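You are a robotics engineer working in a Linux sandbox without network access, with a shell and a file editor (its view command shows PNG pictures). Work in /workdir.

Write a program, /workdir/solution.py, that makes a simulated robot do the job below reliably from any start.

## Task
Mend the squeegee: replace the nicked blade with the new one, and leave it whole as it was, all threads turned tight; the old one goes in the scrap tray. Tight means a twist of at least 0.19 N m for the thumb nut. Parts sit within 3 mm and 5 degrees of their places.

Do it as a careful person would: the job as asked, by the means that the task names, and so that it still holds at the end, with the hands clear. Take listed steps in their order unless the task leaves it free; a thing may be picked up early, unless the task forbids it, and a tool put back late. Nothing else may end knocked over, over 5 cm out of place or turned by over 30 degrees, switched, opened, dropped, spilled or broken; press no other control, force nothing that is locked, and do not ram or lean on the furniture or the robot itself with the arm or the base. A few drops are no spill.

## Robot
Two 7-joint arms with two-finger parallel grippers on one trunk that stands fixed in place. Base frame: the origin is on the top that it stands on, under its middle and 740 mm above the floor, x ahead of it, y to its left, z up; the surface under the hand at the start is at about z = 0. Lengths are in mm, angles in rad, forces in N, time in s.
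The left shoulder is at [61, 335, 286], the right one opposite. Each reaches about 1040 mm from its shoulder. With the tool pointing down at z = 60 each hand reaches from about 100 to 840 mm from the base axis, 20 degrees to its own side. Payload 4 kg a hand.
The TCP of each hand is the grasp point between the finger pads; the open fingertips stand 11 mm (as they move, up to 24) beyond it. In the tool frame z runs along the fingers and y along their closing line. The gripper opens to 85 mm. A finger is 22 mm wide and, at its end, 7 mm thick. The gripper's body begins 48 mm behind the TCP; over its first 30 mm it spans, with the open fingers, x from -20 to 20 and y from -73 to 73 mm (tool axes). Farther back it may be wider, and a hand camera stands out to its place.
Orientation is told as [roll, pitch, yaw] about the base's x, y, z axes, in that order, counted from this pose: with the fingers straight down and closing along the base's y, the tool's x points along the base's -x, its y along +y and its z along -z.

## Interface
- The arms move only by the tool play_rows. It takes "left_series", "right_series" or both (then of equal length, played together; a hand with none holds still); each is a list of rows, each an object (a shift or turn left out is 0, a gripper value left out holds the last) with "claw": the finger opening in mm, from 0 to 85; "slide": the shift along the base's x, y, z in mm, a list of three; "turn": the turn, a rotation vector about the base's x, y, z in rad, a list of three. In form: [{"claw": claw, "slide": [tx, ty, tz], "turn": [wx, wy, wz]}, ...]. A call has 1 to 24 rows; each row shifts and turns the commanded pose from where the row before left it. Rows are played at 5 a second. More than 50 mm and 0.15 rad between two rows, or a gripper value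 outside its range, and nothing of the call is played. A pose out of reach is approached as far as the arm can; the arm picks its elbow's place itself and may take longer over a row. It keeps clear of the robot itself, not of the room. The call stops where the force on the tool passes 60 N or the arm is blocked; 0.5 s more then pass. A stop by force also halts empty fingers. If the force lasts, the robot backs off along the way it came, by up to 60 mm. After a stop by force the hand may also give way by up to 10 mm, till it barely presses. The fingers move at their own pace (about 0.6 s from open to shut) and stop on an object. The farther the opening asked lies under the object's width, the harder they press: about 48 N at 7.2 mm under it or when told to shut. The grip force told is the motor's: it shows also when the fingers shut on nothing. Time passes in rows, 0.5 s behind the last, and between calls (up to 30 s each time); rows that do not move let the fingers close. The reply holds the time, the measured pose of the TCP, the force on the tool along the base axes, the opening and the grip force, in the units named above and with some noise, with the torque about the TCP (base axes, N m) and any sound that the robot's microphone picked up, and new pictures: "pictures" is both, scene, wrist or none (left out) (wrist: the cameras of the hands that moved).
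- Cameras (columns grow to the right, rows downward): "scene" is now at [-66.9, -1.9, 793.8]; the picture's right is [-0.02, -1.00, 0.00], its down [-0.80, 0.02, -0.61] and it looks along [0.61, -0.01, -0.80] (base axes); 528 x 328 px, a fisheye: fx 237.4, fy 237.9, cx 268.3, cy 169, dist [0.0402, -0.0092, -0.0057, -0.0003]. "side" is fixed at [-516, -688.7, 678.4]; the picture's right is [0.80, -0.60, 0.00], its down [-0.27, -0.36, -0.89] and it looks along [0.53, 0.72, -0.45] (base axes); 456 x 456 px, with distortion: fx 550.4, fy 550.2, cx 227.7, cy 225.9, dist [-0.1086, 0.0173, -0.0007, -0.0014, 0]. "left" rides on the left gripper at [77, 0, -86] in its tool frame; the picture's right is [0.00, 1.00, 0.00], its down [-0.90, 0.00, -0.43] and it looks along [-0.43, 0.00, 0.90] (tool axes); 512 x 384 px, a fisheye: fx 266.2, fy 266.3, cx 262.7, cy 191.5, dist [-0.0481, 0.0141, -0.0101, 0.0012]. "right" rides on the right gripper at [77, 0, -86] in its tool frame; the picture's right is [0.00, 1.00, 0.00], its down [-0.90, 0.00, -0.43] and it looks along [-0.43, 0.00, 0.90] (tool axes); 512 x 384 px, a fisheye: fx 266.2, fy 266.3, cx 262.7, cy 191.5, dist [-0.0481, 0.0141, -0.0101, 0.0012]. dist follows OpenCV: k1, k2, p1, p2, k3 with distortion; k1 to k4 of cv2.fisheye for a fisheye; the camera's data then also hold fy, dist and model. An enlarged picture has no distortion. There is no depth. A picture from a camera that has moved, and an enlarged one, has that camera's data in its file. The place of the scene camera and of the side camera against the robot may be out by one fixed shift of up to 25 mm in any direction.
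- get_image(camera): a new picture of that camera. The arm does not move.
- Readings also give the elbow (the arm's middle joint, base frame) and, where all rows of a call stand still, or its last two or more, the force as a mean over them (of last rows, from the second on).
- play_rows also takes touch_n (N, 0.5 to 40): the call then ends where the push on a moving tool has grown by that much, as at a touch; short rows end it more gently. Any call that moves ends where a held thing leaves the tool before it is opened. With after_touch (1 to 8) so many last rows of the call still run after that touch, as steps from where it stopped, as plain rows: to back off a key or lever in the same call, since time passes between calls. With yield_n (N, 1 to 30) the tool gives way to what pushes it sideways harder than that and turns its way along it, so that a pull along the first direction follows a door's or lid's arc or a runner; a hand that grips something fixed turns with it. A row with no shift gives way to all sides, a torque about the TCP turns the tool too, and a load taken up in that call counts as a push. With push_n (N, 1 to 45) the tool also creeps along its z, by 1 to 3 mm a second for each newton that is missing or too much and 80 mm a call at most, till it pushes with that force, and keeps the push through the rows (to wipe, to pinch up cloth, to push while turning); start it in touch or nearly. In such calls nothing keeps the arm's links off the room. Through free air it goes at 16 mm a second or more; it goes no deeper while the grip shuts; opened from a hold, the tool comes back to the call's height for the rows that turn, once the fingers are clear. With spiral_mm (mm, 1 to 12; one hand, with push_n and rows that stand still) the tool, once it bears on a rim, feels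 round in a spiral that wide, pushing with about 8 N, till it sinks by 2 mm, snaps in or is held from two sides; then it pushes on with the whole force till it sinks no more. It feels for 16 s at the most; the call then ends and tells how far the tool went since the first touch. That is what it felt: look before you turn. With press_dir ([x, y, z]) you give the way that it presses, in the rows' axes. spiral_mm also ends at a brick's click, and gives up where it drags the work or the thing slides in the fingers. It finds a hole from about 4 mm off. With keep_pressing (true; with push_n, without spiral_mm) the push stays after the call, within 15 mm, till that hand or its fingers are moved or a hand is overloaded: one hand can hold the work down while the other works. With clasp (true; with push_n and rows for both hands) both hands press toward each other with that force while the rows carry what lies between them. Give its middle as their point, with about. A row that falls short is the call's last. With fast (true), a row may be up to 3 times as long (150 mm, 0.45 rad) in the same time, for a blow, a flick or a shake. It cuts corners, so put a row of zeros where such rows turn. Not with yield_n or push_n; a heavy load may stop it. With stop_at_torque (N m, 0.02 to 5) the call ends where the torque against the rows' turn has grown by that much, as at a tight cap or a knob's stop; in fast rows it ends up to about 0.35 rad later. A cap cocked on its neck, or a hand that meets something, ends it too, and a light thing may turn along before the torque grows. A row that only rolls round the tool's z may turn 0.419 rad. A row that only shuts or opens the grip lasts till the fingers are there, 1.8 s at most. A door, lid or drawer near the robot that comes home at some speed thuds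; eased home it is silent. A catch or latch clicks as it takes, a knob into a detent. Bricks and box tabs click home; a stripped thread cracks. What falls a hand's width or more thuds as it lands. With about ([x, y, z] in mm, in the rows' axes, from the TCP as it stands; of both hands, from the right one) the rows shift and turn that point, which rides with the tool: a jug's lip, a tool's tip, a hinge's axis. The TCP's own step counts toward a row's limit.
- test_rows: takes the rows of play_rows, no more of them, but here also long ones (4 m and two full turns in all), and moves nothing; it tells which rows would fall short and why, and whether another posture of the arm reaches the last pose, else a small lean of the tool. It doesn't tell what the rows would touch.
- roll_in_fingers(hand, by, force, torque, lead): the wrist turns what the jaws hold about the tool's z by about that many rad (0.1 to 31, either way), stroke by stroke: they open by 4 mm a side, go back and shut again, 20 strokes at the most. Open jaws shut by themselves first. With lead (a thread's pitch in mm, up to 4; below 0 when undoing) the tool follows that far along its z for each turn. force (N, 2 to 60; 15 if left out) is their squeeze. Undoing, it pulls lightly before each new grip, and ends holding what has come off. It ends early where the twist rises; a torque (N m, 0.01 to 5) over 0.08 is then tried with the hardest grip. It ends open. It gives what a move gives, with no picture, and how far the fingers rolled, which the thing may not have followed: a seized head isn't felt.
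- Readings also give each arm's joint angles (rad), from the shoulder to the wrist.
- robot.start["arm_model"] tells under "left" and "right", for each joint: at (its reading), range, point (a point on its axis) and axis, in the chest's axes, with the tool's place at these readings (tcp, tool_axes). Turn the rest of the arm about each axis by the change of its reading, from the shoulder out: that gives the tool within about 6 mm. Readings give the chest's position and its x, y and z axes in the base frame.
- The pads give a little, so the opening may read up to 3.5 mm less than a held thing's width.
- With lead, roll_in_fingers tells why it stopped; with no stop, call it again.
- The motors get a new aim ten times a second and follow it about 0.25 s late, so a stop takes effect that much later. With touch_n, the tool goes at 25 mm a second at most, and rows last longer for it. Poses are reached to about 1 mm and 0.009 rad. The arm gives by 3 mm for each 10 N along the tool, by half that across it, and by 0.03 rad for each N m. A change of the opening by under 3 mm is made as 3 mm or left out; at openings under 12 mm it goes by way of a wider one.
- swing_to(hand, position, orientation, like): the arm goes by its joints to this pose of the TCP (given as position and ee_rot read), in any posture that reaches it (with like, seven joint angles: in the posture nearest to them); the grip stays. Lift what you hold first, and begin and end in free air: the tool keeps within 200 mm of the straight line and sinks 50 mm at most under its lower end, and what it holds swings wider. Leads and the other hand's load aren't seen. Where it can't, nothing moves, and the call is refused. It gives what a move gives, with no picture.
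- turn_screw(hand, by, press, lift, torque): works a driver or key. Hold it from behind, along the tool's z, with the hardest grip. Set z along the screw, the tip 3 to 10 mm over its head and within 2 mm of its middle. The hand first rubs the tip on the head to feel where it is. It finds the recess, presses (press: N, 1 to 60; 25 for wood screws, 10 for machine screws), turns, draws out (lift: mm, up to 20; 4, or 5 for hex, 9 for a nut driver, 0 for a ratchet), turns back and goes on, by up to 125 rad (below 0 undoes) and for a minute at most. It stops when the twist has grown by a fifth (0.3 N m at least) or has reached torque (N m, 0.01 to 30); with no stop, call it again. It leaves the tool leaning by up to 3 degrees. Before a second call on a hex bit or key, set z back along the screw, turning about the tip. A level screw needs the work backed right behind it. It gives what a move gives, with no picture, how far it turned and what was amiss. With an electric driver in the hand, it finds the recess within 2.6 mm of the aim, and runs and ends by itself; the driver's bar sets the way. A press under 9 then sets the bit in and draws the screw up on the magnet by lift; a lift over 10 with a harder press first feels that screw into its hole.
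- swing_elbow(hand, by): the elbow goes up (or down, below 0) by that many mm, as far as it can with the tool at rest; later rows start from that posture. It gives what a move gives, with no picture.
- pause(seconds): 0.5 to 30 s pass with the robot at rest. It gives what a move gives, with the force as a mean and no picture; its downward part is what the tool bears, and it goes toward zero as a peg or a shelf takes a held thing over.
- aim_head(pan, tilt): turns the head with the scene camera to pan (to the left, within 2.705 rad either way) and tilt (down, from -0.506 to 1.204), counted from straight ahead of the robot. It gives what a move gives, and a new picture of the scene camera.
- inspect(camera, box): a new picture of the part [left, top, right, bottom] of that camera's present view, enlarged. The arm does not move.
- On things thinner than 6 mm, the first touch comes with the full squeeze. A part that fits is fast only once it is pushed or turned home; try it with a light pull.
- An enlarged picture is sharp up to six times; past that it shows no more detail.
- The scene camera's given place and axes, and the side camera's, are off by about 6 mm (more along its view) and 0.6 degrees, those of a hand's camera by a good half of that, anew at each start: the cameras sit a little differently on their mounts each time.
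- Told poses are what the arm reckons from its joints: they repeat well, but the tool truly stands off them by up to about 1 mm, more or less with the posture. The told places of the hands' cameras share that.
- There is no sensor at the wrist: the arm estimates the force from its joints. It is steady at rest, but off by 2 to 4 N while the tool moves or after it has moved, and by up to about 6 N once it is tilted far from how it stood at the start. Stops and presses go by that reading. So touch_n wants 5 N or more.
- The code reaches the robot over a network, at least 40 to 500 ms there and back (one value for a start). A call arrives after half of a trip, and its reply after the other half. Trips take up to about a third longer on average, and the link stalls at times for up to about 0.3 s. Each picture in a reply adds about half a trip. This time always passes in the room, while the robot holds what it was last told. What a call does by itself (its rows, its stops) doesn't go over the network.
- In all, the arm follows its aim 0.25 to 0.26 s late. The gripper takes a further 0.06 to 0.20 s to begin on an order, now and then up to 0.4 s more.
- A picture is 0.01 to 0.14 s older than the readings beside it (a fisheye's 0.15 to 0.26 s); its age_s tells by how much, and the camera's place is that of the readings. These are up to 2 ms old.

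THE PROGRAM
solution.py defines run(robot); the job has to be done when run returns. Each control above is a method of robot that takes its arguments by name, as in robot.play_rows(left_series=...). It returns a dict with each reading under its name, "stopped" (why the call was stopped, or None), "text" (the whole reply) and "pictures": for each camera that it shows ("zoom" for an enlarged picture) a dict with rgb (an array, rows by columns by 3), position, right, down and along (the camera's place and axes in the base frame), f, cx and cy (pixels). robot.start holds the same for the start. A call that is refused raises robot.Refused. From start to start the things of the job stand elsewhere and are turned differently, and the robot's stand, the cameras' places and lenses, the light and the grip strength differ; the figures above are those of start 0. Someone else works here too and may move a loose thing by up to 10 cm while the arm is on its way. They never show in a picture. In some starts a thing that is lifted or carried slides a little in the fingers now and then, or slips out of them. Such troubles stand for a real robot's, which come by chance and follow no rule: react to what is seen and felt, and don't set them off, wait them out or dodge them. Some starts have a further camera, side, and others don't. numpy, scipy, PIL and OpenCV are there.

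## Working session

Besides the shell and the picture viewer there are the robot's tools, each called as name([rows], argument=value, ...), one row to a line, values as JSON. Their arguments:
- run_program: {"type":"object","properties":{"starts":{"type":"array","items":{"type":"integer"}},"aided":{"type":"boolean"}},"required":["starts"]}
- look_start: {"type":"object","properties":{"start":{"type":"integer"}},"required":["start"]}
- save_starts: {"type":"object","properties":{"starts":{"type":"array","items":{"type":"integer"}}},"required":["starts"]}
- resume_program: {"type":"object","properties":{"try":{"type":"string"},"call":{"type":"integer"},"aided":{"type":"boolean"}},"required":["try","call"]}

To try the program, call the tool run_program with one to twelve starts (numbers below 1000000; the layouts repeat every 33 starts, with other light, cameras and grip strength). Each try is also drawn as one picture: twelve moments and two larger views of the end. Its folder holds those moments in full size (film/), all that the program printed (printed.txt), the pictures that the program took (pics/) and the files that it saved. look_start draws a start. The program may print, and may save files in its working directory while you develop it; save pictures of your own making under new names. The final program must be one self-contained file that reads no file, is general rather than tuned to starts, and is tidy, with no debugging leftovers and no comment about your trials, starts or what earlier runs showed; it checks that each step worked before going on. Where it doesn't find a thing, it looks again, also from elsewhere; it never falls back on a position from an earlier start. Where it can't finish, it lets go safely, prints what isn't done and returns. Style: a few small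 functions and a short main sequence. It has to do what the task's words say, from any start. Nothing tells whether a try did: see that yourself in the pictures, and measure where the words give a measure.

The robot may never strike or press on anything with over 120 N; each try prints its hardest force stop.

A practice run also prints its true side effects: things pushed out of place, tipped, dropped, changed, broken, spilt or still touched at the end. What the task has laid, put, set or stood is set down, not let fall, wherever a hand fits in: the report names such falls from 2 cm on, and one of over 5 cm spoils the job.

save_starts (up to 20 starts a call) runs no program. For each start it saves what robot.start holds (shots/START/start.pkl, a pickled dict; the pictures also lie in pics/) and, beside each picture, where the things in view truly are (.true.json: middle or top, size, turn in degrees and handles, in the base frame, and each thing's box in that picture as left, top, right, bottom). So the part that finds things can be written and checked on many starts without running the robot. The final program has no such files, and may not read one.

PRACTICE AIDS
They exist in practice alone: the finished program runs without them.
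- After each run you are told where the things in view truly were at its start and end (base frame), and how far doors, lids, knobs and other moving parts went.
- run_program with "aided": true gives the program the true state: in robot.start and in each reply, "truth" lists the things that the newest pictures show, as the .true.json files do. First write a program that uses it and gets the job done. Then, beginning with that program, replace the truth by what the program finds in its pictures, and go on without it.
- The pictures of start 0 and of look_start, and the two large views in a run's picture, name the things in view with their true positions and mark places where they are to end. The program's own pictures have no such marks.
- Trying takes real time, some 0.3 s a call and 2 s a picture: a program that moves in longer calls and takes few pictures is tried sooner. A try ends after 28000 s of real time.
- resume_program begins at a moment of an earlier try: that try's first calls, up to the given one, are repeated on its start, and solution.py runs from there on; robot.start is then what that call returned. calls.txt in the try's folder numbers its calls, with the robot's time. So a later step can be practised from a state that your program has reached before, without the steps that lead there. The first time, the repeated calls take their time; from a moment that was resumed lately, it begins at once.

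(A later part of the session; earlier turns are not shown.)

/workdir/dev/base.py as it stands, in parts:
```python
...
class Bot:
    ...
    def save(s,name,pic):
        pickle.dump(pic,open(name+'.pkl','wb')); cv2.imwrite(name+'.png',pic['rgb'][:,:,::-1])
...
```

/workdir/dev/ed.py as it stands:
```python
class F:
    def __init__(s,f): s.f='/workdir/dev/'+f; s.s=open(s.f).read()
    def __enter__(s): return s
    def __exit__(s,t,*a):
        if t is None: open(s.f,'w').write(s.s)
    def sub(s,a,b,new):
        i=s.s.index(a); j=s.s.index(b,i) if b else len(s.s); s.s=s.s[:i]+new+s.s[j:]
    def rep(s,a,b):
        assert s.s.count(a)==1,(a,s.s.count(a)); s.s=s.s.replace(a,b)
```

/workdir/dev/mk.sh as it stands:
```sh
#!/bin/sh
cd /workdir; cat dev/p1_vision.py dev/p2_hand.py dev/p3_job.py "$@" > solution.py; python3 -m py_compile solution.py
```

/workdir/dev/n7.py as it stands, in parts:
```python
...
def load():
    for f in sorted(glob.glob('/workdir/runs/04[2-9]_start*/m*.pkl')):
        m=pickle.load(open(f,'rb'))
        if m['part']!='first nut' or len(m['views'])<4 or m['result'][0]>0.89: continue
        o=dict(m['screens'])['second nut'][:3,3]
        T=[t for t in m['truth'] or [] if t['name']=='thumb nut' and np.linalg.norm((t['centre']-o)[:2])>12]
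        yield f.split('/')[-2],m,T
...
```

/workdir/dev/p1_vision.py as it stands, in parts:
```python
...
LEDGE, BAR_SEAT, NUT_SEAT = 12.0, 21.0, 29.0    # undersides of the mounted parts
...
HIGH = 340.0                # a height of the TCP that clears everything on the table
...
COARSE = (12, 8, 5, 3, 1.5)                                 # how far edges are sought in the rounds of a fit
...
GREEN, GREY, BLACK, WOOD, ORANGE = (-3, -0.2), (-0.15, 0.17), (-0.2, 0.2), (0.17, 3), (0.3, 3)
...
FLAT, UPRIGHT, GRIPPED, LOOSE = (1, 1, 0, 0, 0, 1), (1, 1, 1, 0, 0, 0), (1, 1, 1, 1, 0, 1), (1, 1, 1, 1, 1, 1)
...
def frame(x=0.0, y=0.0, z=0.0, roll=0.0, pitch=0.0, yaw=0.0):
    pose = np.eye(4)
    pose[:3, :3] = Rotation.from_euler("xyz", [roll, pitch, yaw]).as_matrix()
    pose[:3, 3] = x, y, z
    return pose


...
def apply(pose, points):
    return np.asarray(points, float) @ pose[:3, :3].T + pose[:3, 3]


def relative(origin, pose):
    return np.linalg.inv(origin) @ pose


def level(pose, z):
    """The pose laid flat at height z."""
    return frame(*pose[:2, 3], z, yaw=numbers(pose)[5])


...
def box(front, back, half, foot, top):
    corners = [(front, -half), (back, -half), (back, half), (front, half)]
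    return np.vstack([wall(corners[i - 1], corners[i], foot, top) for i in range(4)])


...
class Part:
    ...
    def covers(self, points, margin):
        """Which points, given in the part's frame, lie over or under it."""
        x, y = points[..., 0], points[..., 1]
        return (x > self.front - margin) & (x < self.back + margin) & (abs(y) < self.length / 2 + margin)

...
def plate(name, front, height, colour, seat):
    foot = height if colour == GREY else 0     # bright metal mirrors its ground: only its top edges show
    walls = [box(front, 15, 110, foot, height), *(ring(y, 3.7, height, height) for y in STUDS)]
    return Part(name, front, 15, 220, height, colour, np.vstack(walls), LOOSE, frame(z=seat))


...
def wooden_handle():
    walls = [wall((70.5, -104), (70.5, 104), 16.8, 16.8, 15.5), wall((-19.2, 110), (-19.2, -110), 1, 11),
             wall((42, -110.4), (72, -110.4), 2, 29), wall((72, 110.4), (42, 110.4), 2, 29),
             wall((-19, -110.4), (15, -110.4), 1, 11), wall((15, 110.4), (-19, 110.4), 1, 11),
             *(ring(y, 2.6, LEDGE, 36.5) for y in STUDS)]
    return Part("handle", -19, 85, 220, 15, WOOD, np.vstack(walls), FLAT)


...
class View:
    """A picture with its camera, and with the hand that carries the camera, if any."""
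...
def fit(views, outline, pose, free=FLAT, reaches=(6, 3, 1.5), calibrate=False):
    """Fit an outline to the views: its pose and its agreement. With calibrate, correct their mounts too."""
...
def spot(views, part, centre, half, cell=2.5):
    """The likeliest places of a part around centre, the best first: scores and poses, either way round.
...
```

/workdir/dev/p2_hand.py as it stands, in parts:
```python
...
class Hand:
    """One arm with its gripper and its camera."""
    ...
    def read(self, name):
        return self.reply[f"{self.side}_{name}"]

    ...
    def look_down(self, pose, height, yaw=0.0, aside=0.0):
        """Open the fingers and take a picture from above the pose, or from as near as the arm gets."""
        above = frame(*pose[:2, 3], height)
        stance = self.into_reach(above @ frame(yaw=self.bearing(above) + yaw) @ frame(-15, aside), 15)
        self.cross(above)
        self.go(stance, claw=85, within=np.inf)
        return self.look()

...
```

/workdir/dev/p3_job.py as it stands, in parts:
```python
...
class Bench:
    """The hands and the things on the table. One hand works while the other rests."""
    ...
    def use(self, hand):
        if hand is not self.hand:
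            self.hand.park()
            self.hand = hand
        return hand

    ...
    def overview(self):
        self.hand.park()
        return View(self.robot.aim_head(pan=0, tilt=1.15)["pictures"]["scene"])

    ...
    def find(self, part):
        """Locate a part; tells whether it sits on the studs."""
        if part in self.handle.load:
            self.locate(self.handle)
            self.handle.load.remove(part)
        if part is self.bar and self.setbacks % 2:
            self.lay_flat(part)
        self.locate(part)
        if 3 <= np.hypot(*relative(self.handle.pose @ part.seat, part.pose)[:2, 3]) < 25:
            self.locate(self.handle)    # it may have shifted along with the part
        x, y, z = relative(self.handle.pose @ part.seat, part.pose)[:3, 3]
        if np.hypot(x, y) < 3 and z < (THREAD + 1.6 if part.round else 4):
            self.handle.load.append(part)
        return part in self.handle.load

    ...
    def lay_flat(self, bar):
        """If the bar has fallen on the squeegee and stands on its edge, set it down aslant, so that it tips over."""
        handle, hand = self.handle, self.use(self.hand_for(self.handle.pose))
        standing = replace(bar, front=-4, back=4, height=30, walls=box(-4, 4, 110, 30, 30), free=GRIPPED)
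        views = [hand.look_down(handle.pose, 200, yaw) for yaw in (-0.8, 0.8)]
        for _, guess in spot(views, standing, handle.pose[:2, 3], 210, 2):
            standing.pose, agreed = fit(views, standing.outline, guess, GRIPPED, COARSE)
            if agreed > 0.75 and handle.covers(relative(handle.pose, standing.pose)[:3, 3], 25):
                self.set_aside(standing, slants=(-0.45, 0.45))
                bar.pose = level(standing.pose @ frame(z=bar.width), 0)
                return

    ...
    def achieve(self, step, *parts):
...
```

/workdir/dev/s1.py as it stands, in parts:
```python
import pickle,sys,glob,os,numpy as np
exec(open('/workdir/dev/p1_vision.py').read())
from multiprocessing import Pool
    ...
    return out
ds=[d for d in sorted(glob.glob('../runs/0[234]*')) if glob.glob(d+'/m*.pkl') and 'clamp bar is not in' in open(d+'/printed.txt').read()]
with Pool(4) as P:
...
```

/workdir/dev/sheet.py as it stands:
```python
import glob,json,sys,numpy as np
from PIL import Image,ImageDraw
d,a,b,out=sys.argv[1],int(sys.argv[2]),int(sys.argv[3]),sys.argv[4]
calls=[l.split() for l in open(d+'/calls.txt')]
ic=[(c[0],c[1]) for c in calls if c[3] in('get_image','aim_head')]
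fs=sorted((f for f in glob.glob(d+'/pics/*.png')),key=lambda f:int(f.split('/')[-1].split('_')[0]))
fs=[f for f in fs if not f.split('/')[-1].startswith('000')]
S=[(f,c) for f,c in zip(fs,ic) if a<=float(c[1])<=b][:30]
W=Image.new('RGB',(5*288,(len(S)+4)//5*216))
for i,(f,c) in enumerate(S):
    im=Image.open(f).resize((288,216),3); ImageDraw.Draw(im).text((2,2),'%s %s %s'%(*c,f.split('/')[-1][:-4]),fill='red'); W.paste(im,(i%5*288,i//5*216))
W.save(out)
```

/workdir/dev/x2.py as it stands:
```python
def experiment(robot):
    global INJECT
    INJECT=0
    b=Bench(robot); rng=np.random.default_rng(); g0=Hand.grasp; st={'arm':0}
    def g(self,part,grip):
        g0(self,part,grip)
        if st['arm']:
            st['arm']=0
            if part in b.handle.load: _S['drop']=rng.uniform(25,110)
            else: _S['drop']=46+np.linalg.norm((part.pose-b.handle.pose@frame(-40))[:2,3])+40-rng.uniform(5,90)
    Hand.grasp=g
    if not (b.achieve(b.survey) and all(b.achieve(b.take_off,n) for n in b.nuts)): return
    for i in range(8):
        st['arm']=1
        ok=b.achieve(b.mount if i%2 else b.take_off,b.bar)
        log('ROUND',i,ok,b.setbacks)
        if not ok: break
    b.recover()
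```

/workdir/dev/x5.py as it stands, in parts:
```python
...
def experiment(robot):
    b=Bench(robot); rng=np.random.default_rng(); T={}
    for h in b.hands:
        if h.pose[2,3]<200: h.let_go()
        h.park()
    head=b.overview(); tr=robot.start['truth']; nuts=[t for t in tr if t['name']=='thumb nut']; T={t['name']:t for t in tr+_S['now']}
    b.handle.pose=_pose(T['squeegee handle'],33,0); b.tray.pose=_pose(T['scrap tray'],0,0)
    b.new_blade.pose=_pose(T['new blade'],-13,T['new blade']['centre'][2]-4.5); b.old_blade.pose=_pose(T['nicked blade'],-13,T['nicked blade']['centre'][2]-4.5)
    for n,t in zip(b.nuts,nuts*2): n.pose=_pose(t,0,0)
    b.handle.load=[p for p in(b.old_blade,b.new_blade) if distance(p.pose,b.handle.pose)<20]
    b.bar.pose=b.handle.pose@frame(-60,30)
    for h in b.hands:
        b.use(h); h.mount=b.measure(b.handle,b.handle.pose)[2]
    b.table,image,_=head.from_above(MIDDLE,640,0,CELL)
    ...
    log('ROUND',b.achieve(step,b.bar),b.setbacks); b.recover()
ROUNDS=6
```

resume_program(try="044_start9", call=222, aided=true)

```text
start 9: the program ran to its end; ended at 1122 s after 287 calls; force stops 0; side effects: none; picture: runs/047_start9/film.png
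truly, at the start (base frame, mm): squeegee handle middle [412.0, 136.0, 18.0], turned -97.0 degrees; new blade middle [180.0, 217.0, 17.0], turned -79.0 degrees; clamp bar middle [379.0, 140.0, 25.0], turned -97.0 degrees; thumb nut middle [387.0, 202.0, 36.0], turned -97.0 degrees; thumb nut middle [372.0, 79.0, 36.0], turned -97.0 degrees; nicked blade middle [366.0, 142.0, 16.0], turned -97.0 degrees; scrap top [201.0, -131.0, 4.0], turned 156.0 degrees; leaflet middle [605.0, 43.0, 133.0], turned -89.0 degrees; scrap tray middle [201.0, -131.0, 15.0], turned 156.0 degrees; blade rest middle [180.0, 217.0, 6.0], turned -79.0 degrees
truly, at the end (base frame, mm): squeegee handle middle [418.0, 137.0, 18.0], turned -98.0 degrees; new blade middle [180.0, 217.0, 17.0], turned -79.0 degrees; clamp bar middle [385.0, 141.0, 25.0], turned -98.0 degrees; thumb nut middle [284.0, 251.0, 8.0], turned 135.0 degrees; thumb nut middle [332.0, -53.0, 8.0], turned 148.0 degrees; nicked blade middle [372.0, 143.0, 16.0], turned -98.0 degrees; scrap top [201.0, -131.0, 4.0], turned 156.0 degrees; cloud piece middle [344.0, -883.0, 12.0], turned -78.0 degrees; headland piece middle [232.0, -875.0, 12.0], turned -73.0 degrees; relief ink tin middle [620.0, -712.0, 35.0], turned -84.0 degrees; sky piece middle [330.0, -1004.0, 12.0], turned -99.0 degrees; hull piece middle [220.0, -1012.0, 12.0], turned -104.0 degrees; relief ink tin middle [640.0, -832.0, 28.0], turned -67.0 degrees
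Setback: drop.
Setback: the clamp bar is not in the fingers.
```

```bash
cd /workdir/runs; R=$(ls | tail -1); echo $R; ../dev/lg $R 0 9999 "SEEN|MISSED|ROUND|TROUBLE|measure|> grasp|  lower" 160
```

```text
047_start9
22 measure handle [379.2 142 0 0 0 -7] -> (0.87,[379.1 142.6 0 0 0 -7])
42 measure handle [379.2 142 0 0 0 -7] -> (0.87,[379 142.4 0 0 0 -6.9])
48 SEEN [26 -34.7 9.4 0.9 -0 0.6] true [26.1 -34.1 12 0 0 0] 90 8
49 >> grasp right clamp bar [0 -98 36 0 0 90]
58 lower right [403.5 158.2 12 0 0 -7] -> -2.73 
67 SEEN [24.2 19.3 9 0.3 -0 1] true [24.6 19.1 12 0 0 1] 90 8
73 >> grasp left clamp bar [0 107.8 38.4 0 24.1 90]
85 lower left [362.1 97 21 0 0 -7] -> -2.16 
94 SEEN [-10.2 -42.1 15.6 2.6 -0.1 -1.7] true [-9.1 -42.5 21 0 0 -1] 90 8
95 >> grasp left clamp bar [0 0 36 0 0 -90]
103 . l 4 [406.9,119.1,81.3] [0.006,0,1.449] F [-0.2,-1,-0.4] Tz 0 gap 0 33.1 stopped in row 4 (left hand): the held thing left the tool; the commanded pose is 
103 !!! TROUBLE lower the clamp bar is not in the fingers
118 SEEN [30.9 -18.5 10.2 1.4 0 -0] true [30.2 -18.5 12 0 0 0] 90 8
124 >> grasp right clamp bar [-0 -111.5 38 0 -34.4 90]
136 lower right [400.8 108.7 12 0 0 -7] -> -4.05 
141 lower right [400.8 108.7 12 0 0 -7] -> -5.42 
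145 . r 1 [390,15.2,106.2] [0.003,0.306,-1.698] F [-0.2,0.2,0.5] Tz -0.02 gap 0 29.7 stopped in row 1 (right hand): the held thing left the tool; the commanded 
145 !!! TROUBLE lower the clamp bar is not in the fingers
162 SEEN [27.8 -33.6 9.3 0.9 -0 0.3] true [27 -33 12 0 0 0] 90 8
163 >> grasp right clamp bar [0 -98 36 0 0 90]
173 lower right [161.7 52.1 0 0 25.8 62] -> -1.31 
182 measure clamp bar [167.7 64 0 0 0 62.3] -> (0.77,[163.5 56.9 -1.4 -0.6 -8.4 55.7])
188 measure handle [379.2 142 0 0 0 -7] -> (0.81,[384.9 141.4 0 0 0 -7.5])
189 >> grasp right clamp bar [0 35 24.8 0 0 90]
195 !!! TROUBLE grasp the clamp bar is not in the fingers
212 measure clamp bar [163.4 58.6 0 0 0 55.6] -> (0.83,[170.2 67.4 -1.2 0.1 0 53.4])
224 measure clamp bar [169.3 66.7 0 0 0 54] -> (0.83,[170.2 67.3 -1.2 0.2 -0 53.5])
230 measure handle [384.9 141.4 0 0 0 -7.5] -> (0.84,[385.1 141.7 0 0 0 -7.7])
242 measure handle [385.4 141.3 0 0 0 -8] -> (0.80,[385 142 0 0 0 -7.7])
243 >> grasp left clamp bar [0 -75 24.8 0 0 -90]
255 lower left [384.7 141.4 21 0 0 -7.7] -> 13.95 
260 lower left [384.7 141.4 21 0 0 -7.7] -> 0.55 
269 measure clamp bar [385.2 141.4 21.6 0 -0.1 -7.7] -> (0.88,[385.3 140.9 19.7 0.1 -0.1 -7.6])
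281 measure clamp bar [387.7 141.1 28 0 0 -8] -> (0.89,[385.4 140.7 19.7 0.4 0 -7.7])
281 ROUND True 2
```

```bash
cd /workdir/runs; ../dev/lg 047_start9 99 103 . 170; ../dev/lg 047_start9 168 212 "TRUE|  \. |fit|feel|measure" 170 | grep -v "gap 8[45]"; python3 ../dev/sheet.py 047_start9 $(awk '$1==176{print $2; exit}' 047_start9/log.txt) $(awk '$1==213{print $2; exit}' 047_start9/log.txt) /tmp/a.png
```

```text
99 . l 3 [363.6,99,70.9] [0.002,-0.046,1.429] F [0.1,-0.2,-0.6] Tz -0.13 gap 18 0.1 
100 . l 10 touch [363.4,99.4,50.5] [0.002,-0.046,1.429] F [-0.1,-1.4,0.1] Tz -0.12 gap 18 0.1 
100 feel left [364.2 99.8 51.5 0.1 2.6 -98.2] -> -1.00 
101 . l 2 [363.2,99.4,50.5] [-0.007,-0.047,1.43] F [-0.1,-2,0.3] Tz -0.05 gap 8.1 41.7 
101 TRUE clamp bar 364,101,36 y-8 t90
101 >> lift_off clamp bar
102 . l 9 [363.5,99.5,86.4] [-0.007,-0.047,1.43] F [0.2,-1.2,-1.3] Tz -0.09 gap 8.1 41.7 
102 TRUE clamp bar 364,101,72 y-8 t90
102 take clamp bar ([407.6 119.9 12 0 0 -7],[407.6 119.9 12 0 0 173]) -> [407.6 119.9 12 0 0 -7] 
102 >> land [407.6 119.9 12 0 0 -7]
103 . l 4 [406.9,119.1,81.3] [0.006,0,1.449] F [-0.2,-1,-0.4] Tz 0 gap 0 33.1 stopped in row 4 (left hand): the held thing left the tool; the commanded pose is now the me
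103 TRUE clamp bar 407,120,27 y-7 t90
103 !!! TROUBLE lower the clamp bar is not in the fingers
103 >> recover 
168 . r 10 touch [390.4,7.6,43.3] [-0.002,0.012,-1.694] F [-1.5,-0.3,1.2] Tz 0.04 gap 18 0 
168 feel right [390.3 7.3 43.7 0 -0.9 83.1] -> -0.36 
169 . r 2 [390.5,7.7,43.5] [0,0.012,-1.694] F [-1.4,-0.2,2] Tz 0.03 gap 8.1 41.8 
169 TRUE clamp bar 403,106,27 y-7 t90
170 . r 10 [390.1,7.2,81.9] [-0.002,0.014,-1.695] F [-0.4,-1,-1.2] Tz 0.08 gap 8.1 42 
170 TRUE clamp bar 402,105,65 y-7 t90
171 . r 10 [255.7,20.3,80.2] [-0.445,-0.004,-0.49] F [-1,-0.3,-0.3] Tz 0.05 gap 8.1 42.2 
171 TRUE clamp bar 165,60,64 y62 t115
172 . r 24 touch [255.1,20,30.7] [-0.451,0.01,-0.492] F [-0.1,-0.7,3] Tz 0.08 gap 8.1 41.9 
172 TRUE clamp bar 165,60,15 y62 t116
173 . r 1 touch [255.1,20.1,30.7] [-0.454,0.011,-0.492] F [-0.6,-1.7,8.6] Tz 0.07 gap 8.1 41.8 
173 feel right [255.2 20 27 25.9 0.3 152] -> 3.69 
174 . r 1 [255,20,30.6] [-0.454,0.011,-0.492] F [-0.9,-0.4,1.4] Tz 0.09 gap 18.3 0 
174 TRUE clamp bar 163,56,4 y55 t180
175 . r 5 [255.2,20,43.6] [-0.449,0.004,-0.492] F [0.6,-0.4,0.7] Tz -0.01 gap 18.3 0 
176 . r 4 [255.3,20.5,110.4] [-0.451,0,-0.492] F [0.6,-0.5,0.3] Tz 0.03 gap 18.3 0.1 
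182 measure clamp bar [167.7 64 0 0 0 62.3] -> (0.77,[163.5 56.9 -1.4 -0.6 -8.4 55.7])
188 measure handle [379.2 142 0 0 0 -7] -> (0.81,[384.9 141.4 0 0 0 -7.5])
190 . r 6 [132.9,74.4,77.4] [0.141,-0.014,-0.602] F [-0.7,-0.5,1.2] Tz 0.1 gap 40.3 0 
192 fit v031 [163.5 56.9 -1.4 -0.6 -8.4 55.7] -> ([164.1 56.8 -1.3 -0.6 -8.4 55.6],0.70)
193 . r 3 [133.5,73.5,42.9] [0.146,-0.01,-0.6] F [0.4,-0.8,1.6] Tz 0.04 gap 40.3 0 
194 . r 10 touch [132.8,73.8,25.7] [0.145,-0.01,-0.6] F [-0.2,-1.2,2.3] Tz 0 gap 40.3 0.1 stopped in row 10 (right hand): the force on the tool changed by as much as was 
194 feel right [133 73.8 22.8 -8.4 0.6 145.6] -> 2.87 
195 . r 2 [132.1,75.4,30.1] [0.152,-0.005,-0.6] F [-2.6,-1.1,10.7] Tz -0.02 gap 14.8 0.5 
195 TRUE clamp bar 168,65,4 y56 t180
196 . r 3 [131.9,73.4,29.4] [0.147,-0.01,-0.599] F [-0.7,-0.8,1.3] Tz 0.04 gap 25.5 0 
196 TRUE clamp bar 170,67,4 y53 t180
197 . r 5 [132.4,73.5,46.1] [0.147,-0.011,-0.6] F [-1.3,-0.9,1.3] Tz -0.01 gap 25.5 0 
198 . r 15 [132.4,73.9,340.1] [0.147,-0.009,-0.6] F [0.1,0.3,-0.4] Tz -0.06 gap 25.5 0 
199 . r 13 [323.2,-61.4,339.5] [-0.003,-0.001,-2.341] F [-1.8,0.2,0.8] Tz -0.04 gap 25.5 0 
200 . r 5 [432,-253.6,339.9] [0.003,-0.005,-2.929] F [0.3,-0.3,0.8] Tz 0.08 gap 25.5 0 
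201 . r 5 [413.3,-475.7,340.2] [-0.003,-0.004,2.761] F [-0.8,-0.6,1.1] Tz 0.09 gap 25.5 0.1 
202 . r 7 [339.2,-739.9,339.7] [0.002,-0.004,2.145] F [0.6,-1.1,1.2] Tz 0.02 gap 25.5 0 
203 . r 1 [340.6,-739.9,339.6] [0.003,0,2.145] F [0.4,-0.6,1.9] Tz 0.02 gap 25.5 0.1 
212 measure clamp bar [163.4 58.6 0 0 0 55.6] -> (0.83,[170.2 67.4 -1.2 0.1 0 53.4])Traceback (most recent call last):
  File "/workdir/runs/../dev/sheet.py", line 3, in <module>
    d,a,b,out=sys.argv[1],int(sys.argv[2]),int(sys.argv[3]),sys.argv[4]
                          ~~~^^^^^^^^^^^^^
ValueError: invalid literal for int() with base 10: '956.7'
```

View /tmp/a.png

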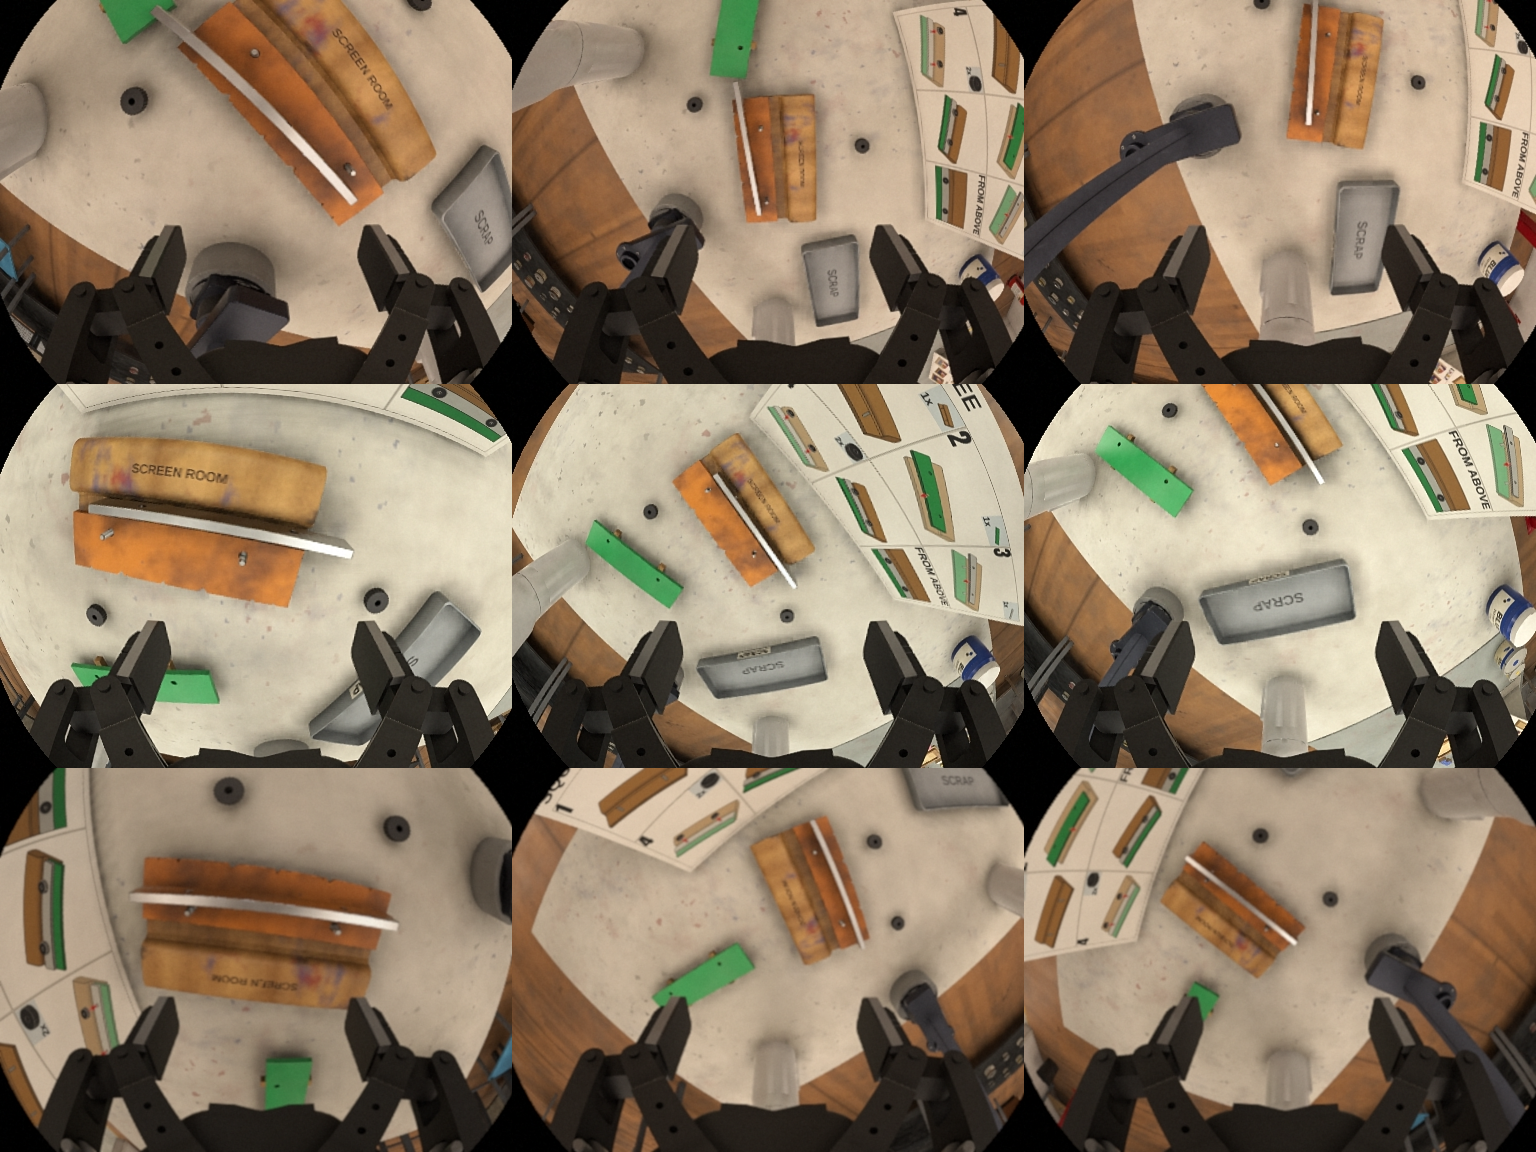

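```bash
cd /workdir/runs; python3 - <<'E'
import pickle,glob,numpy as np
from PIL import Image
def last(d,k):
    ms=[pickle.load(open(m,'rb')) for m in sorted(glob.glob(d+'/m*.pkl'))]
    M=[m for m in ms if m['part']=='clamp bar'][k]
    return np.hstack([pickle.load(open(d+'/v%03d.pkl'%i,'rb'))['rgb'][:280] for i in M['views']])
Image.fromarray(np.vstack([last('044_start9',0),last('047_start9',-1)])).save('/tmp/b.png')
E
```

```text
(no output)
```

View /tmp/b.png

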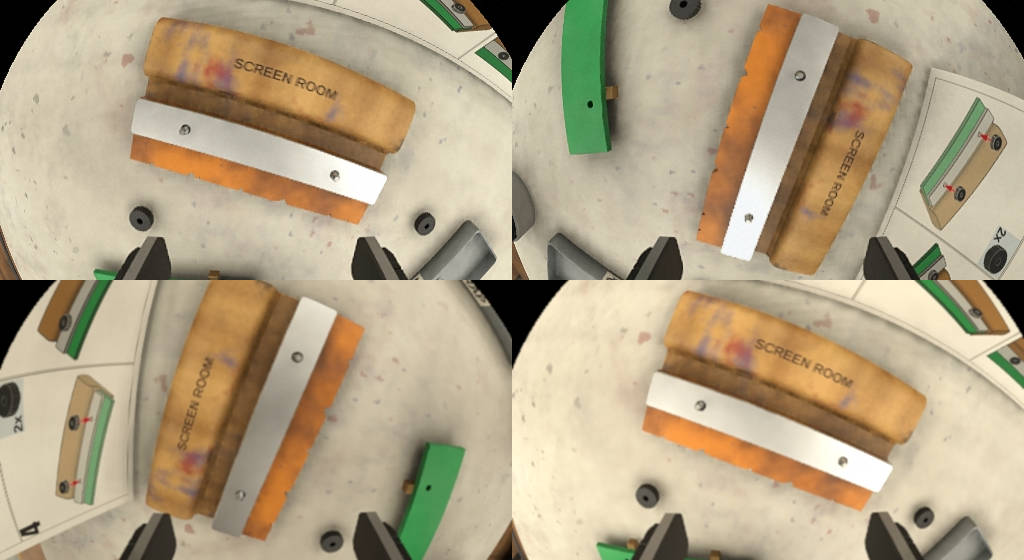

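```bash
cd /workdir/dev; cat > s2.py <<'E'
import pickle,sys,glob,os,numpy as np
exec(open('/workdir/dev/p1_vision.py').read())
from multiprocessing import Pool
cv2.setNumThreads(1)
def V(d,i):
    p=pickle.load(open(d+'/v%03d.pkl'%i,'rb')); return View(p,p['mount'],p['hand'],p['gap'])
bar=plate("clamp bar", -15, 8, GREY, BAR_SEAT)
st=replace(bar,front=-4,back=4,height=30,walls=box(-4,4,110,30,30),free=GRIPPED)
def job(d):
    out=[]; seen=set()
    ms=sorted(glob.glob(d+'/m*.pkl'),key=lambda s:int(s.split('/m')[1][:-4]))
    for m in ms:
        M=pickle.load(open(m,'rb')); T={x['name']:x for x in (M['truth'] or [])}
        if 'clamp bar' not in T or 'squeegee handle' not in T or M['part'] not in('clamp bar','handle') or 'nut' in ' '.join(M['load']): continue
        t,h=T['clamp bar'],T['squeegee handle']; H=frame(*h['centre'][:2],yaw=np.radians(h['yaw']+90))@frame(-33)
        if np.hypot(*(M['guess']-H)[:2,3])>70 or tuple(t['centre']) in seen: continue
        seen.add(tuple(t['centre'])); views=[V(d,i) for i in M['views']][:2]; best=(0,0,0,0,0)
        for sc,g in spot(views,st,H[:2,3],210,2):
            p,a=fit(views,st.outline,g,GRIPPED,COARSE); r=relative(H,p)[:3,3]
            if wooden_handle().covers(r,25): best=max(best,(a,sc,*r))
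        out.append((best[0],'%s true %s t%d: agr %.2f score %.2f at %d %d %d'%(d[8:],np.int32(apply(np.linalg.inv(H),t['centre'])),t['tilt'],*best),t['tilt']))
    return out
ds=[d for d in sorted(glob.glob('../runs/0[234]*')) if glob.glob(d+'/m*.pkl') and 'clamp bar is not in' in open(d+'/printed.txt').read()]
with Pool(4) as P: o=sum(P.map(job,ds,1),[])
print(len(o))
for a,s,t in sorted(o,reverse=True):
    if a>0.6 or t==90: print(s)
E
time python3 s2.py
```

```text
103
047_start9 true [ 26 -34  27] t90: agr 0.94 score 0.49 at 27 -33 6
044_start9 true [ 26 -34  27] t90: agr 0.92 score 0.75 at 26 -32 13
033_start141 true [-16 -10  36] t90: agr 0.89 score 0.70 at -16 -9 19
032_start113 true [ 24 -45  27] t90: agr 0.88 score 0.66 at 24 -47 11
044_start3 true [-20  30  36] t90: agr 0.83 score 0.64 at -20 30 19
044_start16 true [-15   0  36] t90: agr 0.80 score 0.61 at -15 0 20
022_start24 true [18 17 22] t32: agr 0.75 score 0.52 at 30 16 -2
022_start22 true [ 18 -11  23] t32: agr 0.69 score 0.56 at 32 -4 3
023_start29 true [ 0  1 25] t0: agr 0.69 score 0.47 at 89 7 -7
044_start3 true [ 0  1 25] t0: agr 0.68 score 0.40 at 14 -6 18
033_start110 true [-50  -7  14] t52: agr 0.68 score 0.47 at -43 -8 -5
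028_start113 true [-52 -12  14] t51: agr 0.66 score 0.51 at -42 -15 -4
032_start96 true [-66  31   4] t0: agr 0.66 score 0.42 at -42 17 0
032_start142 true [19  3 23] t152: agr 0.65 score 0.56 at 30 1 -8
022_start24 true [20 17 23] t32: agr 0.65 score 0.45 at 32 14 4
022_start22 true [ 19 -11  23] t33: agr 0.62 score 0.55 at 32 -3 2
033_start141 true [ 0 -4 41] t0: agr 0.62 score 0.51 at 88 0 -6
023_start35 true [-13  57  33] t40: agr 0.61 score 0.48 at -2 56 12
022_start22 true [ 18 -11  23] t34: agr 0.61 score 0.53 at 32 -10 0
real	3m20.976s
user	6m16.550s
sys	0m1.549s
```

```bash
cd /workdir/dev; sed -i 's/^ROUNDS=6/ROUNDS=0/' x5.py; python3 - <<'E'
from ed import F
with F('x5.py') as f:
    f.rep("head=b.overview(); tr=robot.start['truth'];","tr=[]\n    for pan,tilt in((0.6,1.1),(-0.6,1.1),(0,0.9)): tr+=[t for t in robot.aim_head(pan=pan,tilt=tilt)['truth'] if not any(t['name']==o['name'] and t.get('centre')==o.get('centre') for o in tr)]\n    tr+=robot.start['truth']; head=b.overview();")
E
./mk.sh dev/p9_debug.py dev/x5.py
```

```text
(no output)
```

resume_program(try="044_start3", call=282, aided=true)

```text
start 3: the program crashed; ended at 796 s after 10 calls; force stops 0; side effects: none; picture: runs/048_start3/film.png
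truly, at the start (base frame, mm): squeegee handle middle [232.0, 20.0, 18.0], turned -110.0 degrees; new blade middle [270.0, 279.0, 17.0], turned -123.0 degrees; clamp bar middle [201.0, 31.0, 25.0], turned -110.0 degrees; thumb nut middle [222.0, 89.0, 36.0], turned -110.0 degrees; thumb nut middle [180.0, -27.0, 36.0], turned -110.0 degrees; nicked blade middle [188.0, 36.0, 16.0], turned -110.0 degrees; scrap top [222.0, -299.0, 4.0], turned -102.0 degrees; leaflet middle [581.0, -22.0, 133.0], turned -96.0 degrees; blade rest middle [270.0, 279.0, 6.0], turned -123.0 degrees; scrap tray middle [222.0, -299.0, 15.0], turned -102.0 degrees
truly, at the end (base frame, mm): squeegee handle middle [233.0, 21.0, 18.0], turned -110.0 degrees; new blade middle [270.0, 279.0, 17.0], turned -123.0 degrees; clamp bar middle [193.0, 68.0, 36.0], turned -106.0 degrees; thumb nut middle [141.0, 171.0, 8.0], turned 140.0 degrees; thumb nut middle [366.0, -5.0, 8.0], turned 130.0 degrees; nicked blade middle [190.0, 37.0, 16.0], turned -110.0 degrees; scrap top [222.0, -299.0, 4.0], turned -102.0 degrees; cloud piece middle [344.0, -883.0, 12.0], turned -78.0 degrees; headland piece middle [232.0, -875.0, 12.0], turned -73.0 degrees; relief ink tin middle [620.0, -712.0, 35.0], turned -84.0 degrees; sky piece middle [329.0, -1004.0, 12.0], turned -99.0 degrees; relief ink tin middle [640.0, -832.0, 28.0], turned -67.0 degrees; hull piece middle [219.0, -1012.0, 12.0], turned -104.0 degrees
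Traceback (most recent call last):
  File "solution.py", line 1147, in run
    try: (globals().get('experiment') or _run)(_Robot(robot))
         ~~~~~~~~~~~~~~~~~~~~~~~~~~~~~~~~~~~~~^^^^^^^^^^^^^^^
  File "solution.py", line 1160, in experiment
    b.handle.pose=_pose(T['squeegee handle'],33,0); b.tray.pose=_pose(T['scrap tray'],0,0)
                                                                      ~^^^^^^^^^^^^^^
KeyError: 'scrap tray'
```

resume_program(try="044_start16", call=326, aided=true)

```text
start 16: the program crashed; ended at 859 s after 11 calls; force stops 0; side effects: none; picture: runs/049_start16/film.png
truly, at the start (base frame, mm): squeegee handle middle [301.0, 48.0, 18.0], turned -17.0 degrees; new blade middle [307.0, 305.0, 17.0], turned -100.0 degrees; clamp bar middle [291.0, 16.0, 25.0], turned -17.0 degrees; thumb nut middle [232.0, 35.0, 36.0], turned -17.0 degrees; thumb nut middle [351.0, -2.0, 36.0], turned -17.0 degrees; nicked blade middle [288.0, 4.0, 16.0], turned -17.0 degrees; scrap top [301.0, -349.0, 4.0], turned -112.0 degrees; leaflet middle [544.0, -46.0, 133.0], turned -93.0 degrees; scrap tray middle [301.0, -349.0, 15.0], turned -112.0 degrees; screen ink pot middle [620.0, -488.0, 65.0], turned -102.0 degrees; blade rest middle [307.0, 305.0, 6.0], turned -100.0 degrees
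truly, at the end (base frame, mm): squeegee handle middle [300.0, 49.0, 18.0], turned -17.0 degrees; new blade middle [307.0, 305.0, 17.0], turned -100.0 degrees; clamp bar middle [286.0, 3.0, 36.0], turned -16.0 degrees; thumb nut middle [157.0, -48.0, 8.0], turned -129.0 degrees; thumb nut middle [301.0, -96.0, 8.0], turned -147.0 degrees; nicked blade middle [287.0, 5.0, 16.0], turned -18.0 degrees; scrap top [301.0, -349.0, 4.0], turned -112.0 degrees; cloud piece middle [344.0, -883.0, 12.0], turned -78.0 degrees; headland piece middle [232.0, -875.0, 12.0], turned -73.0 degrees; relief ink tin middle [620.0, -712.0, 35.0], turned -84.0 degrees; sky piece middle [330.0, -1004.0, 12.0], turned -99.0 degrees; hull piece middle [220.0, -1012.0, 12.0], turned -104.0 degrees; relief ink tin middle [640.0, -832.0, 28.0], turned -67.0 degrees
Traceback (most recent call last):
  File "solution.py", line 1147, in run
    try: (globals().get('experiment') or _run)(_Robot(robot))
         ~~~~~~~~~~~~~~~~~~~~~~~~~~~~~~~~~~~~~^^^^^^^^^^^^^^^
  File "solution.py", line 1160, in experiment
    b.handle.pose=_pose(T['squeegee handle'],33,0); b.tray.pose=_pose(T['scrap tray'],0,0)
                                                                      ~^^^^^^^^^^^^^^
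KeyError: 'scrap tray'
```

resume_program(try="032_start110", call=323, aided=true)

```text
start 110: the program crashed; ended at 836 s after 10 calls; force stops 0; side effects: none; picture: runs/050_start110/film.png
truly, at the start (base frame, mm): squeegee handle middle [276.0, -13.0, 18.0], turned -91.0 degrees; new blade middle [252.0, 322.0, 17.0], turned -87.0 degrees; clamp bar middle [243.0, -13.0, 25.0], turned -91.0 degrees; thumb nut middle [244.0, 49.0, 36.0], turned -91.0 degrees; thumb nut middle [243.0, -75.0, 36.0], turned -91.0 degrees; nicked blade middle [230.0, -13.0, 16.0], turned -91.0 degrees; scrap top [362.0, -338.0, 4.0], turned -116.0 degrees; leaflet middle [493.0, 63.0, 133.0], turned -96.0 degrees; scrap tray middle [362.0, -338.0, 15.0], turned -116.0 degrees; screen ink pot middle [620.0, -488.0, 65.0], turned -102.0 degrees; blade rest middle [252.0, 322.0, 6.0], turned -87.0 degrees
truly, at the end (base frame, mm): squeegee handle middle [278.0, -14.0, 18.0], turned -91.0 degrees; new blade middle [252.0, 322.0, 17.0], turned -87.0 degrees; clamp bar middle [272.0, 75.0, 27.0], turned -91.0 degrees; thumb nut middle [155.0, 144.0, 8.0], turned 144.0 degrees; thumb nut middle [139.0, -112.0, 8.0], turned 160.0 degrees; nicked blade middle [231.0, -13.0, 16.0], turned -90.0 degrees; scrap top [362.0, -338.0, 4.0], turned -116.0 degrees; cloud piece middle [344.0, -883.0, 12.0], turned -78.0 degrees; headland piece middle [232.0, -875.0, 12.0], turned -73.0 degrees; relief ink tin middle [620.0, -712.0, 35.0], turned -84.0 degrees; sky piece middle [330.0, -1004.0, 12.0], turned -99.0 degrees; hull piece middle [220.0, -1012.0, 12.0], turned -104.0 degrees; relief ink tin middle [640.0, -832.0, 28.0], turned -67.0 degrees
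Traceback (most recent call last):
  File "solution.py", line 1147, in run
    try: (globals().get('experiment') or _run)(_Robot(robot))
         ~~~~~~~~~~~~~~~~~~~~~~~~~~~~~~~~~~~~~^^^^^^^^^^^^^^^
  File "solution.py", line 1160, in experiment
    b.handle.pose=_pose(T['squeegee handle'],33,0); b.tray.pose=_pose(T['scrap tray'],0,0)
                                                                      ~^^^^^^^^^^^^^^
KeyError: 'scrap tray'
```

```bash
cd /workdir/runs; for R in $(ls | tail -3); do echo $R; ../dev/lg $R 0 9999 "SEEN|MISSED|ROUND|TROUBLE|measure clamp|> grasp|  lower" 140; done
```

```text
048_start3
049_start16
050_start110
```

```bash
cd /workdir/dev; python3 - <<'E'
from ed import F
with F('x5.py') as f:
    f.sub("    for pan,tilt in","    tr+=robot.start","    for h in b.hands:\n        b.use(h).look_down(frame(300,h.sign*120),HIGH); tr+=[t for t in _S['now'] if not any(t['name']==o['name'] and t.get('centre')==o.get('centre') for o in tr)]\n")
E
./mk.sh dev/p9_debug.py dev/x5.py
```

```text
(no output)
```

resume_program(try="044_start3", call=282, aided=true)

```text
start 3: the program ran to its end; ended at 1076 s after 155 calls; force stops 0; side effects: none; picture: runs/051_start3/film.png
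truly, at the start (base frame, mm): squeegee handle middle [232.0, 20.0, 18.0], turned -110.0 degrees; new blade middle [270.0, 279.0, 17.0], turned -123.0 degrees; clamp bar middle [201.0, 31.0, 25.0], turned -110.0 degrees; thumb nut middle [222.0, 89.0, 36.0], turned -110.0 degrees; thumb nut middle [180.0, -27.0, 36.0], turned -110.0 degrees; nicked blade middle [188.0, 36.0, 16.0], turned -110.0 degrees; scrap top [222.0, -299.0, 4.0], turned -102.0 degrees; leaflet middle [581.0, -22.0, 133.0], turned -96.0 degrees; blade rest middle [270.0, 279.0, 6.0], turned -123.0 degrees; scrap tray middle [222.0, -299.0, 15.0], turned -102.0 degrees
truly, at the end (base frame, mm): squeegee handle middle [233.0, 21.0, 18.0], turned -110.0 degrees; new blade middle [270.0, 279.0, 17.0], turned -123.0 degrees; clamp bar middle [202.0, 33.0, 25.0], turned -111.0 degrees; thumb nut middle [141.0, 171.0, 8.0], turned 140.0 degrees; thumb nut middle [366.0, -5.0, 8.0], turned 130.0 degrees; nicked blade middle [190.0, 37.0, 16.0], turned -110.0 degrees; scrap top [222.0, -299.0, 4.0], turned -102.0 degrees; cloud piece middle [344.0, -883.0, 12.0], turned -78.0 degrees; headland piece middle [232.0, -875.0, 12.0], turned -73.0 degrees; relief ink tin middle [620.0, -712.0, 35.0], turned -84.0 degrees; sky piece middle [329.0, -1004.0, 12.0], turned -99.0 degrees; relief ink tin middle [640.0, -832.0, 28.0], turned -67.0 degrees; hull piece middle [219.0, -1012.0, 12.0], turned -104.0 degrees
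Setback: drop.
```

```bash
cd /workdir/runs; for R in $(ls | tail -1); do echo $R; ../dev/lg $R 0 9999 "SEEN|MISSED|ROUND|TROUBLE|measure clamp|> grasp|  lower" 140; done
```

```text
051_start3
78 SEEN [-20.8 30.7 18.2 0.4 0 3.8] true [-20.7 30.5 21 0 0 4] 90 8
79 >> grasp right clamp bar [0 35 36 0 0 90]
88 lower right [420.8 132.2 0 0 -25.8 18.1] -> -0.22 
97 measure clamp bar [409.1 128.3 0 0 0 18.3] -> (0.36,[410.1 122.9 -3.1 0.1 0 18])
109 measure clamp bar [172.5 194.6 28 0 0 62] -> (0.19,[172.9 191.4 25 3.3 -0.2 60.8])
115 measure clamp bar [436 134.4 0 0 0 18] -> (0.93,[436.5 137.3 -1.7 -0.1 -0 18])
122 >> grasp right clamp bar [0 35 24.8 0 0 90]
134 lower right [202.2 32.6 21 0 0 -20.5] -> -1.87 
149 measure clamp bar [202.5 32.5 19 0.2 -0.1 -20.4] -> (0.94,[202.2 32.9 20.2 -0.2 -0.1 -20.6])
149 ROUND True 1
```

```bash
cd /workdir/dev; python3 - <<'E'
from ed import F
with F('p3_job.py') as f:
    f.rep("level(standing.pose @ frame(z=bar.width), 0)","level(standing.pose, 0)")
    f.rep("        if part is self.bar and self.setbacks % 2:\n","        if part is self.bar and self.setbacks % 2:      # not every time, lest a false sighting block the search\n")
E
./mk.sh dev/p9_debug.py dev/x5.py
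```

```text
(no output)
```

resume_program(try="044_start16", call=326, aided=true)

```text
start 16: the program ran to its end; ended at 1123 s after 150 calls; force stops 0; side effects: none; picture: runs/052_start16/film.png
truly, at the start (base frame, mm): squeegee handle middle [301.0, 48.0, 18.0], turned -17.0 degrees; new blade middle [307.0, 305.0, 17.0], turned -100.0 degrees; clamp bar middle [291.0, 16.0, 25.0], turned -17.0 degrees; thumb nut middle [232.0, 35.0, 36.0], turned -17.0 degrees; thumb nut middle [351.0, -2.0, 36.0], turned -17.0 degrees; nicked blade middle [288.0, 4.0, 16.0], turned -17.0 degrees; scrap top [301.0, -349.0, 4.0], turned -112.0 degrees; leaflet middle [544.0, -46.0, 133.0], turned -93.0 degrees; scrap tray middle [301.0, -349.0, 15.0], turned -112.0 degrees; screen ink pot middle [620.0, -488.0, 65.0], turned -102.0 degrees; blade rest middle [307.0, 305.0, 6.0], turned -100.0 degrees
truly, at the end (base frame, mm): squeegee handle middle [299.0, 49.0, 18.0], turned -17.0 degrees; new blade middle [307.0, 305.0, 17.0], turned -100.0 degrees; clamp bar middle [289.0, 18.0, 25.0], turned -17.0 degrees; thumb nut middle [157.0, -48.0, 8.0], turned -129.0 degrees; thumb nut middle [301.0, -96.0, 8.0], turned -147.0 degrees; nicked blade middle [286.0, 5.0, 16.0], turned -18.0 degrees; scrap top [301.0, -349.0, 4.0], turned -112.0 degrees; cloud piece middle [344.0, -883.0, 12.0], turned -78.0 degrees; headland piece middle [232.0, -875.0, 12.0], turned -73.0 degrees; relief ink tin middle [620.0, -712.0, 35.0], turned -84.0 degrees; sky piece middle [330.0, -1004.0, 12.0], turned -99.0 degrees; hull piece middle [220.0, -1012.0, 12.0], turned -104.0 degrees; relief ink tin middle [640.0, -832.0, 28.0], turned -67.0 degrees
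Setback: drop.
```

resume_program(try="032_start110", call=323, aided=true)

```text
start 110: the program ran to its end; ended at 1091 s after 145 calls; force stops 0; side effects: none; picture: runs/053_start110/film.png
truly, at the start (base frame, mm): squeegee handle middle [276.0, -13.0, 18.0], turned -91.0 degrees; new blade middle [252.0, 322.0, 17.0], turned -87.0 degrees; clamp bar middle [243.0, -13.0, 25.0], turned -91.0 degrees; thumb nut middle [244.0, 49.0, 36.0], turned -91.0 degrees; thumb nut middle [243.0, -75.0, 36.0], turned -91.0 degrees; nicked blade middle [230.0, -13.0, 16.0], turned -91.0 degrees; scrap top [362.0, -338.0, 4.0], turned -116.0 degrees; leaflet middle [493.0, 63.0, 133.0], turned -96.0 degrees; scrap tray middle [362.0, -338.0, 15.0], turned -116.0 degrees; screen ink pot middle [620.0, -488.0, 65.0], turned -102.0 degrees; blade rest middle [252.0, 322.0, 6.0], turned -87.0 degrees
truly, at the end (base frame, mm): squeegee handle middle [277.0, -14.0, 18.0], turned -90.0 degrees; new blade middle [252.0, 322.0, 17.0], turned -87.0 degrees; clamp bar middle [243.0, -14.0, 25.0], turned -90.0 degrees; thumb nut middle [155.0, 144.0, 8.0], turned 144.0 degrees; thumb nut middle [139.0, -112.0, 8.0], turned 160.0 degrees; nicked blade middle [231.0, -14.0, 16.0], turned -90.0 degrees; scrap top [362.0, -338.0, 4.0], turned -116.0 degrees; cloud piece middle [344.0, -883.0, 12.0], turned -78.0 degrees; headland piece middle [232.0, -875.0, 12.0], turned -73.0 degrees; relief ink tin middle [620.0, -712.0, 35.0], turned -84.0 degrees; sky piece middle [330.0, -1004.0, 12.0], turned -99.0 degrees; relief ink tin middle [640.0, -832.0, 28.0], turned -67.0 degrees; hull piece middle [220.0, -1012.0, 12.0], turned -104.0 degrees
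Setback: drop.
```

```bash
cd /workdir/runs; for R in $(ls | tail -2); do echo $R; ../dev/lg $R 0 9999 "SEEN|MISSED|ROUND|TROUBLE|measure clamp|> grasp|  lower" 140; done
```

```text
052_start16
82 SEEN [-14.7 1.3 19.5 -2.8 -0 1.7] true [-15.1 -0.1 21 0 0 1] 90 8
83 >> grasp right clamp bar [0 35 36 0 0 -90]
92 lower right [136.4 -157.5 0 0 25.8 91.9] -> -1.93 
110 measure clamp bar [136.8 -158.3 0 0 0 91.2] -> (0.91,[141.4 -159 -0.6 -0.1 -0 99.1])
117 >> grasp left clamp bar [0 35 24.8 0 0 -90]
129 lower left [290.3 17.8 21 0 0 72.9] -> 0.05 
144 measure clamp bar [289.4 18 20.9 0.2 0 72.9] -> (0.94,[289 17.9 20.2 0.3 0 72.9])
144 ROUND True 1
053_start110
78 SEEN [26.1 89.9 11 -1.5 0 -0.6] true [25.4 88.9 12 0 0 0] 90 8
79 >> grasp right clamp bar [0 35 36 0 0 90]
88 lower right [162.8 -220.4 0 0 25.8 67.2] -> -0.51 
105 measure clamp bar [164 -220.9 0 0 0 66.7] -> (0.92,[166 -214.8 -1.2 -0.1 0 68.8])
112 >> grasp left clamp bar [0 35 24.8 0 0 -90]
124 lower left [244 -14.4 21 0 0 -0.1] -> -0.60 
139 measure clamp bar [243 -14.1 20.4 -0.1 0.2 -0.2] -> (0.89,[243.1 -14.3 19.8 -0.1 0.2 -0.3])
139 ROUND True 1
```

```bash
cd /workdir/dev; python3 - <<'E'
from ed import F
with F('x2.py') as f:
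    f.rep("    Hand.grasp=g\n","""    Hand.grasp=g; l0=Bench.locate
    def l(self,*a):
        try: return l0(self,*a)
        except Trouble:
            st['lost']=st.get('lost',0)+1
            if st['lost']>1: Bench.mount=Bench.take_off=lambda *a: False
            raise
    Bench.locate=l
    def step(i): return (b.mount if i%2 else b.take_off)(b.bar)
""")
    f.rep("b.achieve(b.mount if i%2 else b.take_off,b.bar)","b.achieve(step,i)")
E
./mk.sh dev/p9_debug.py dev/x2.py
```

```text
(no output)
```

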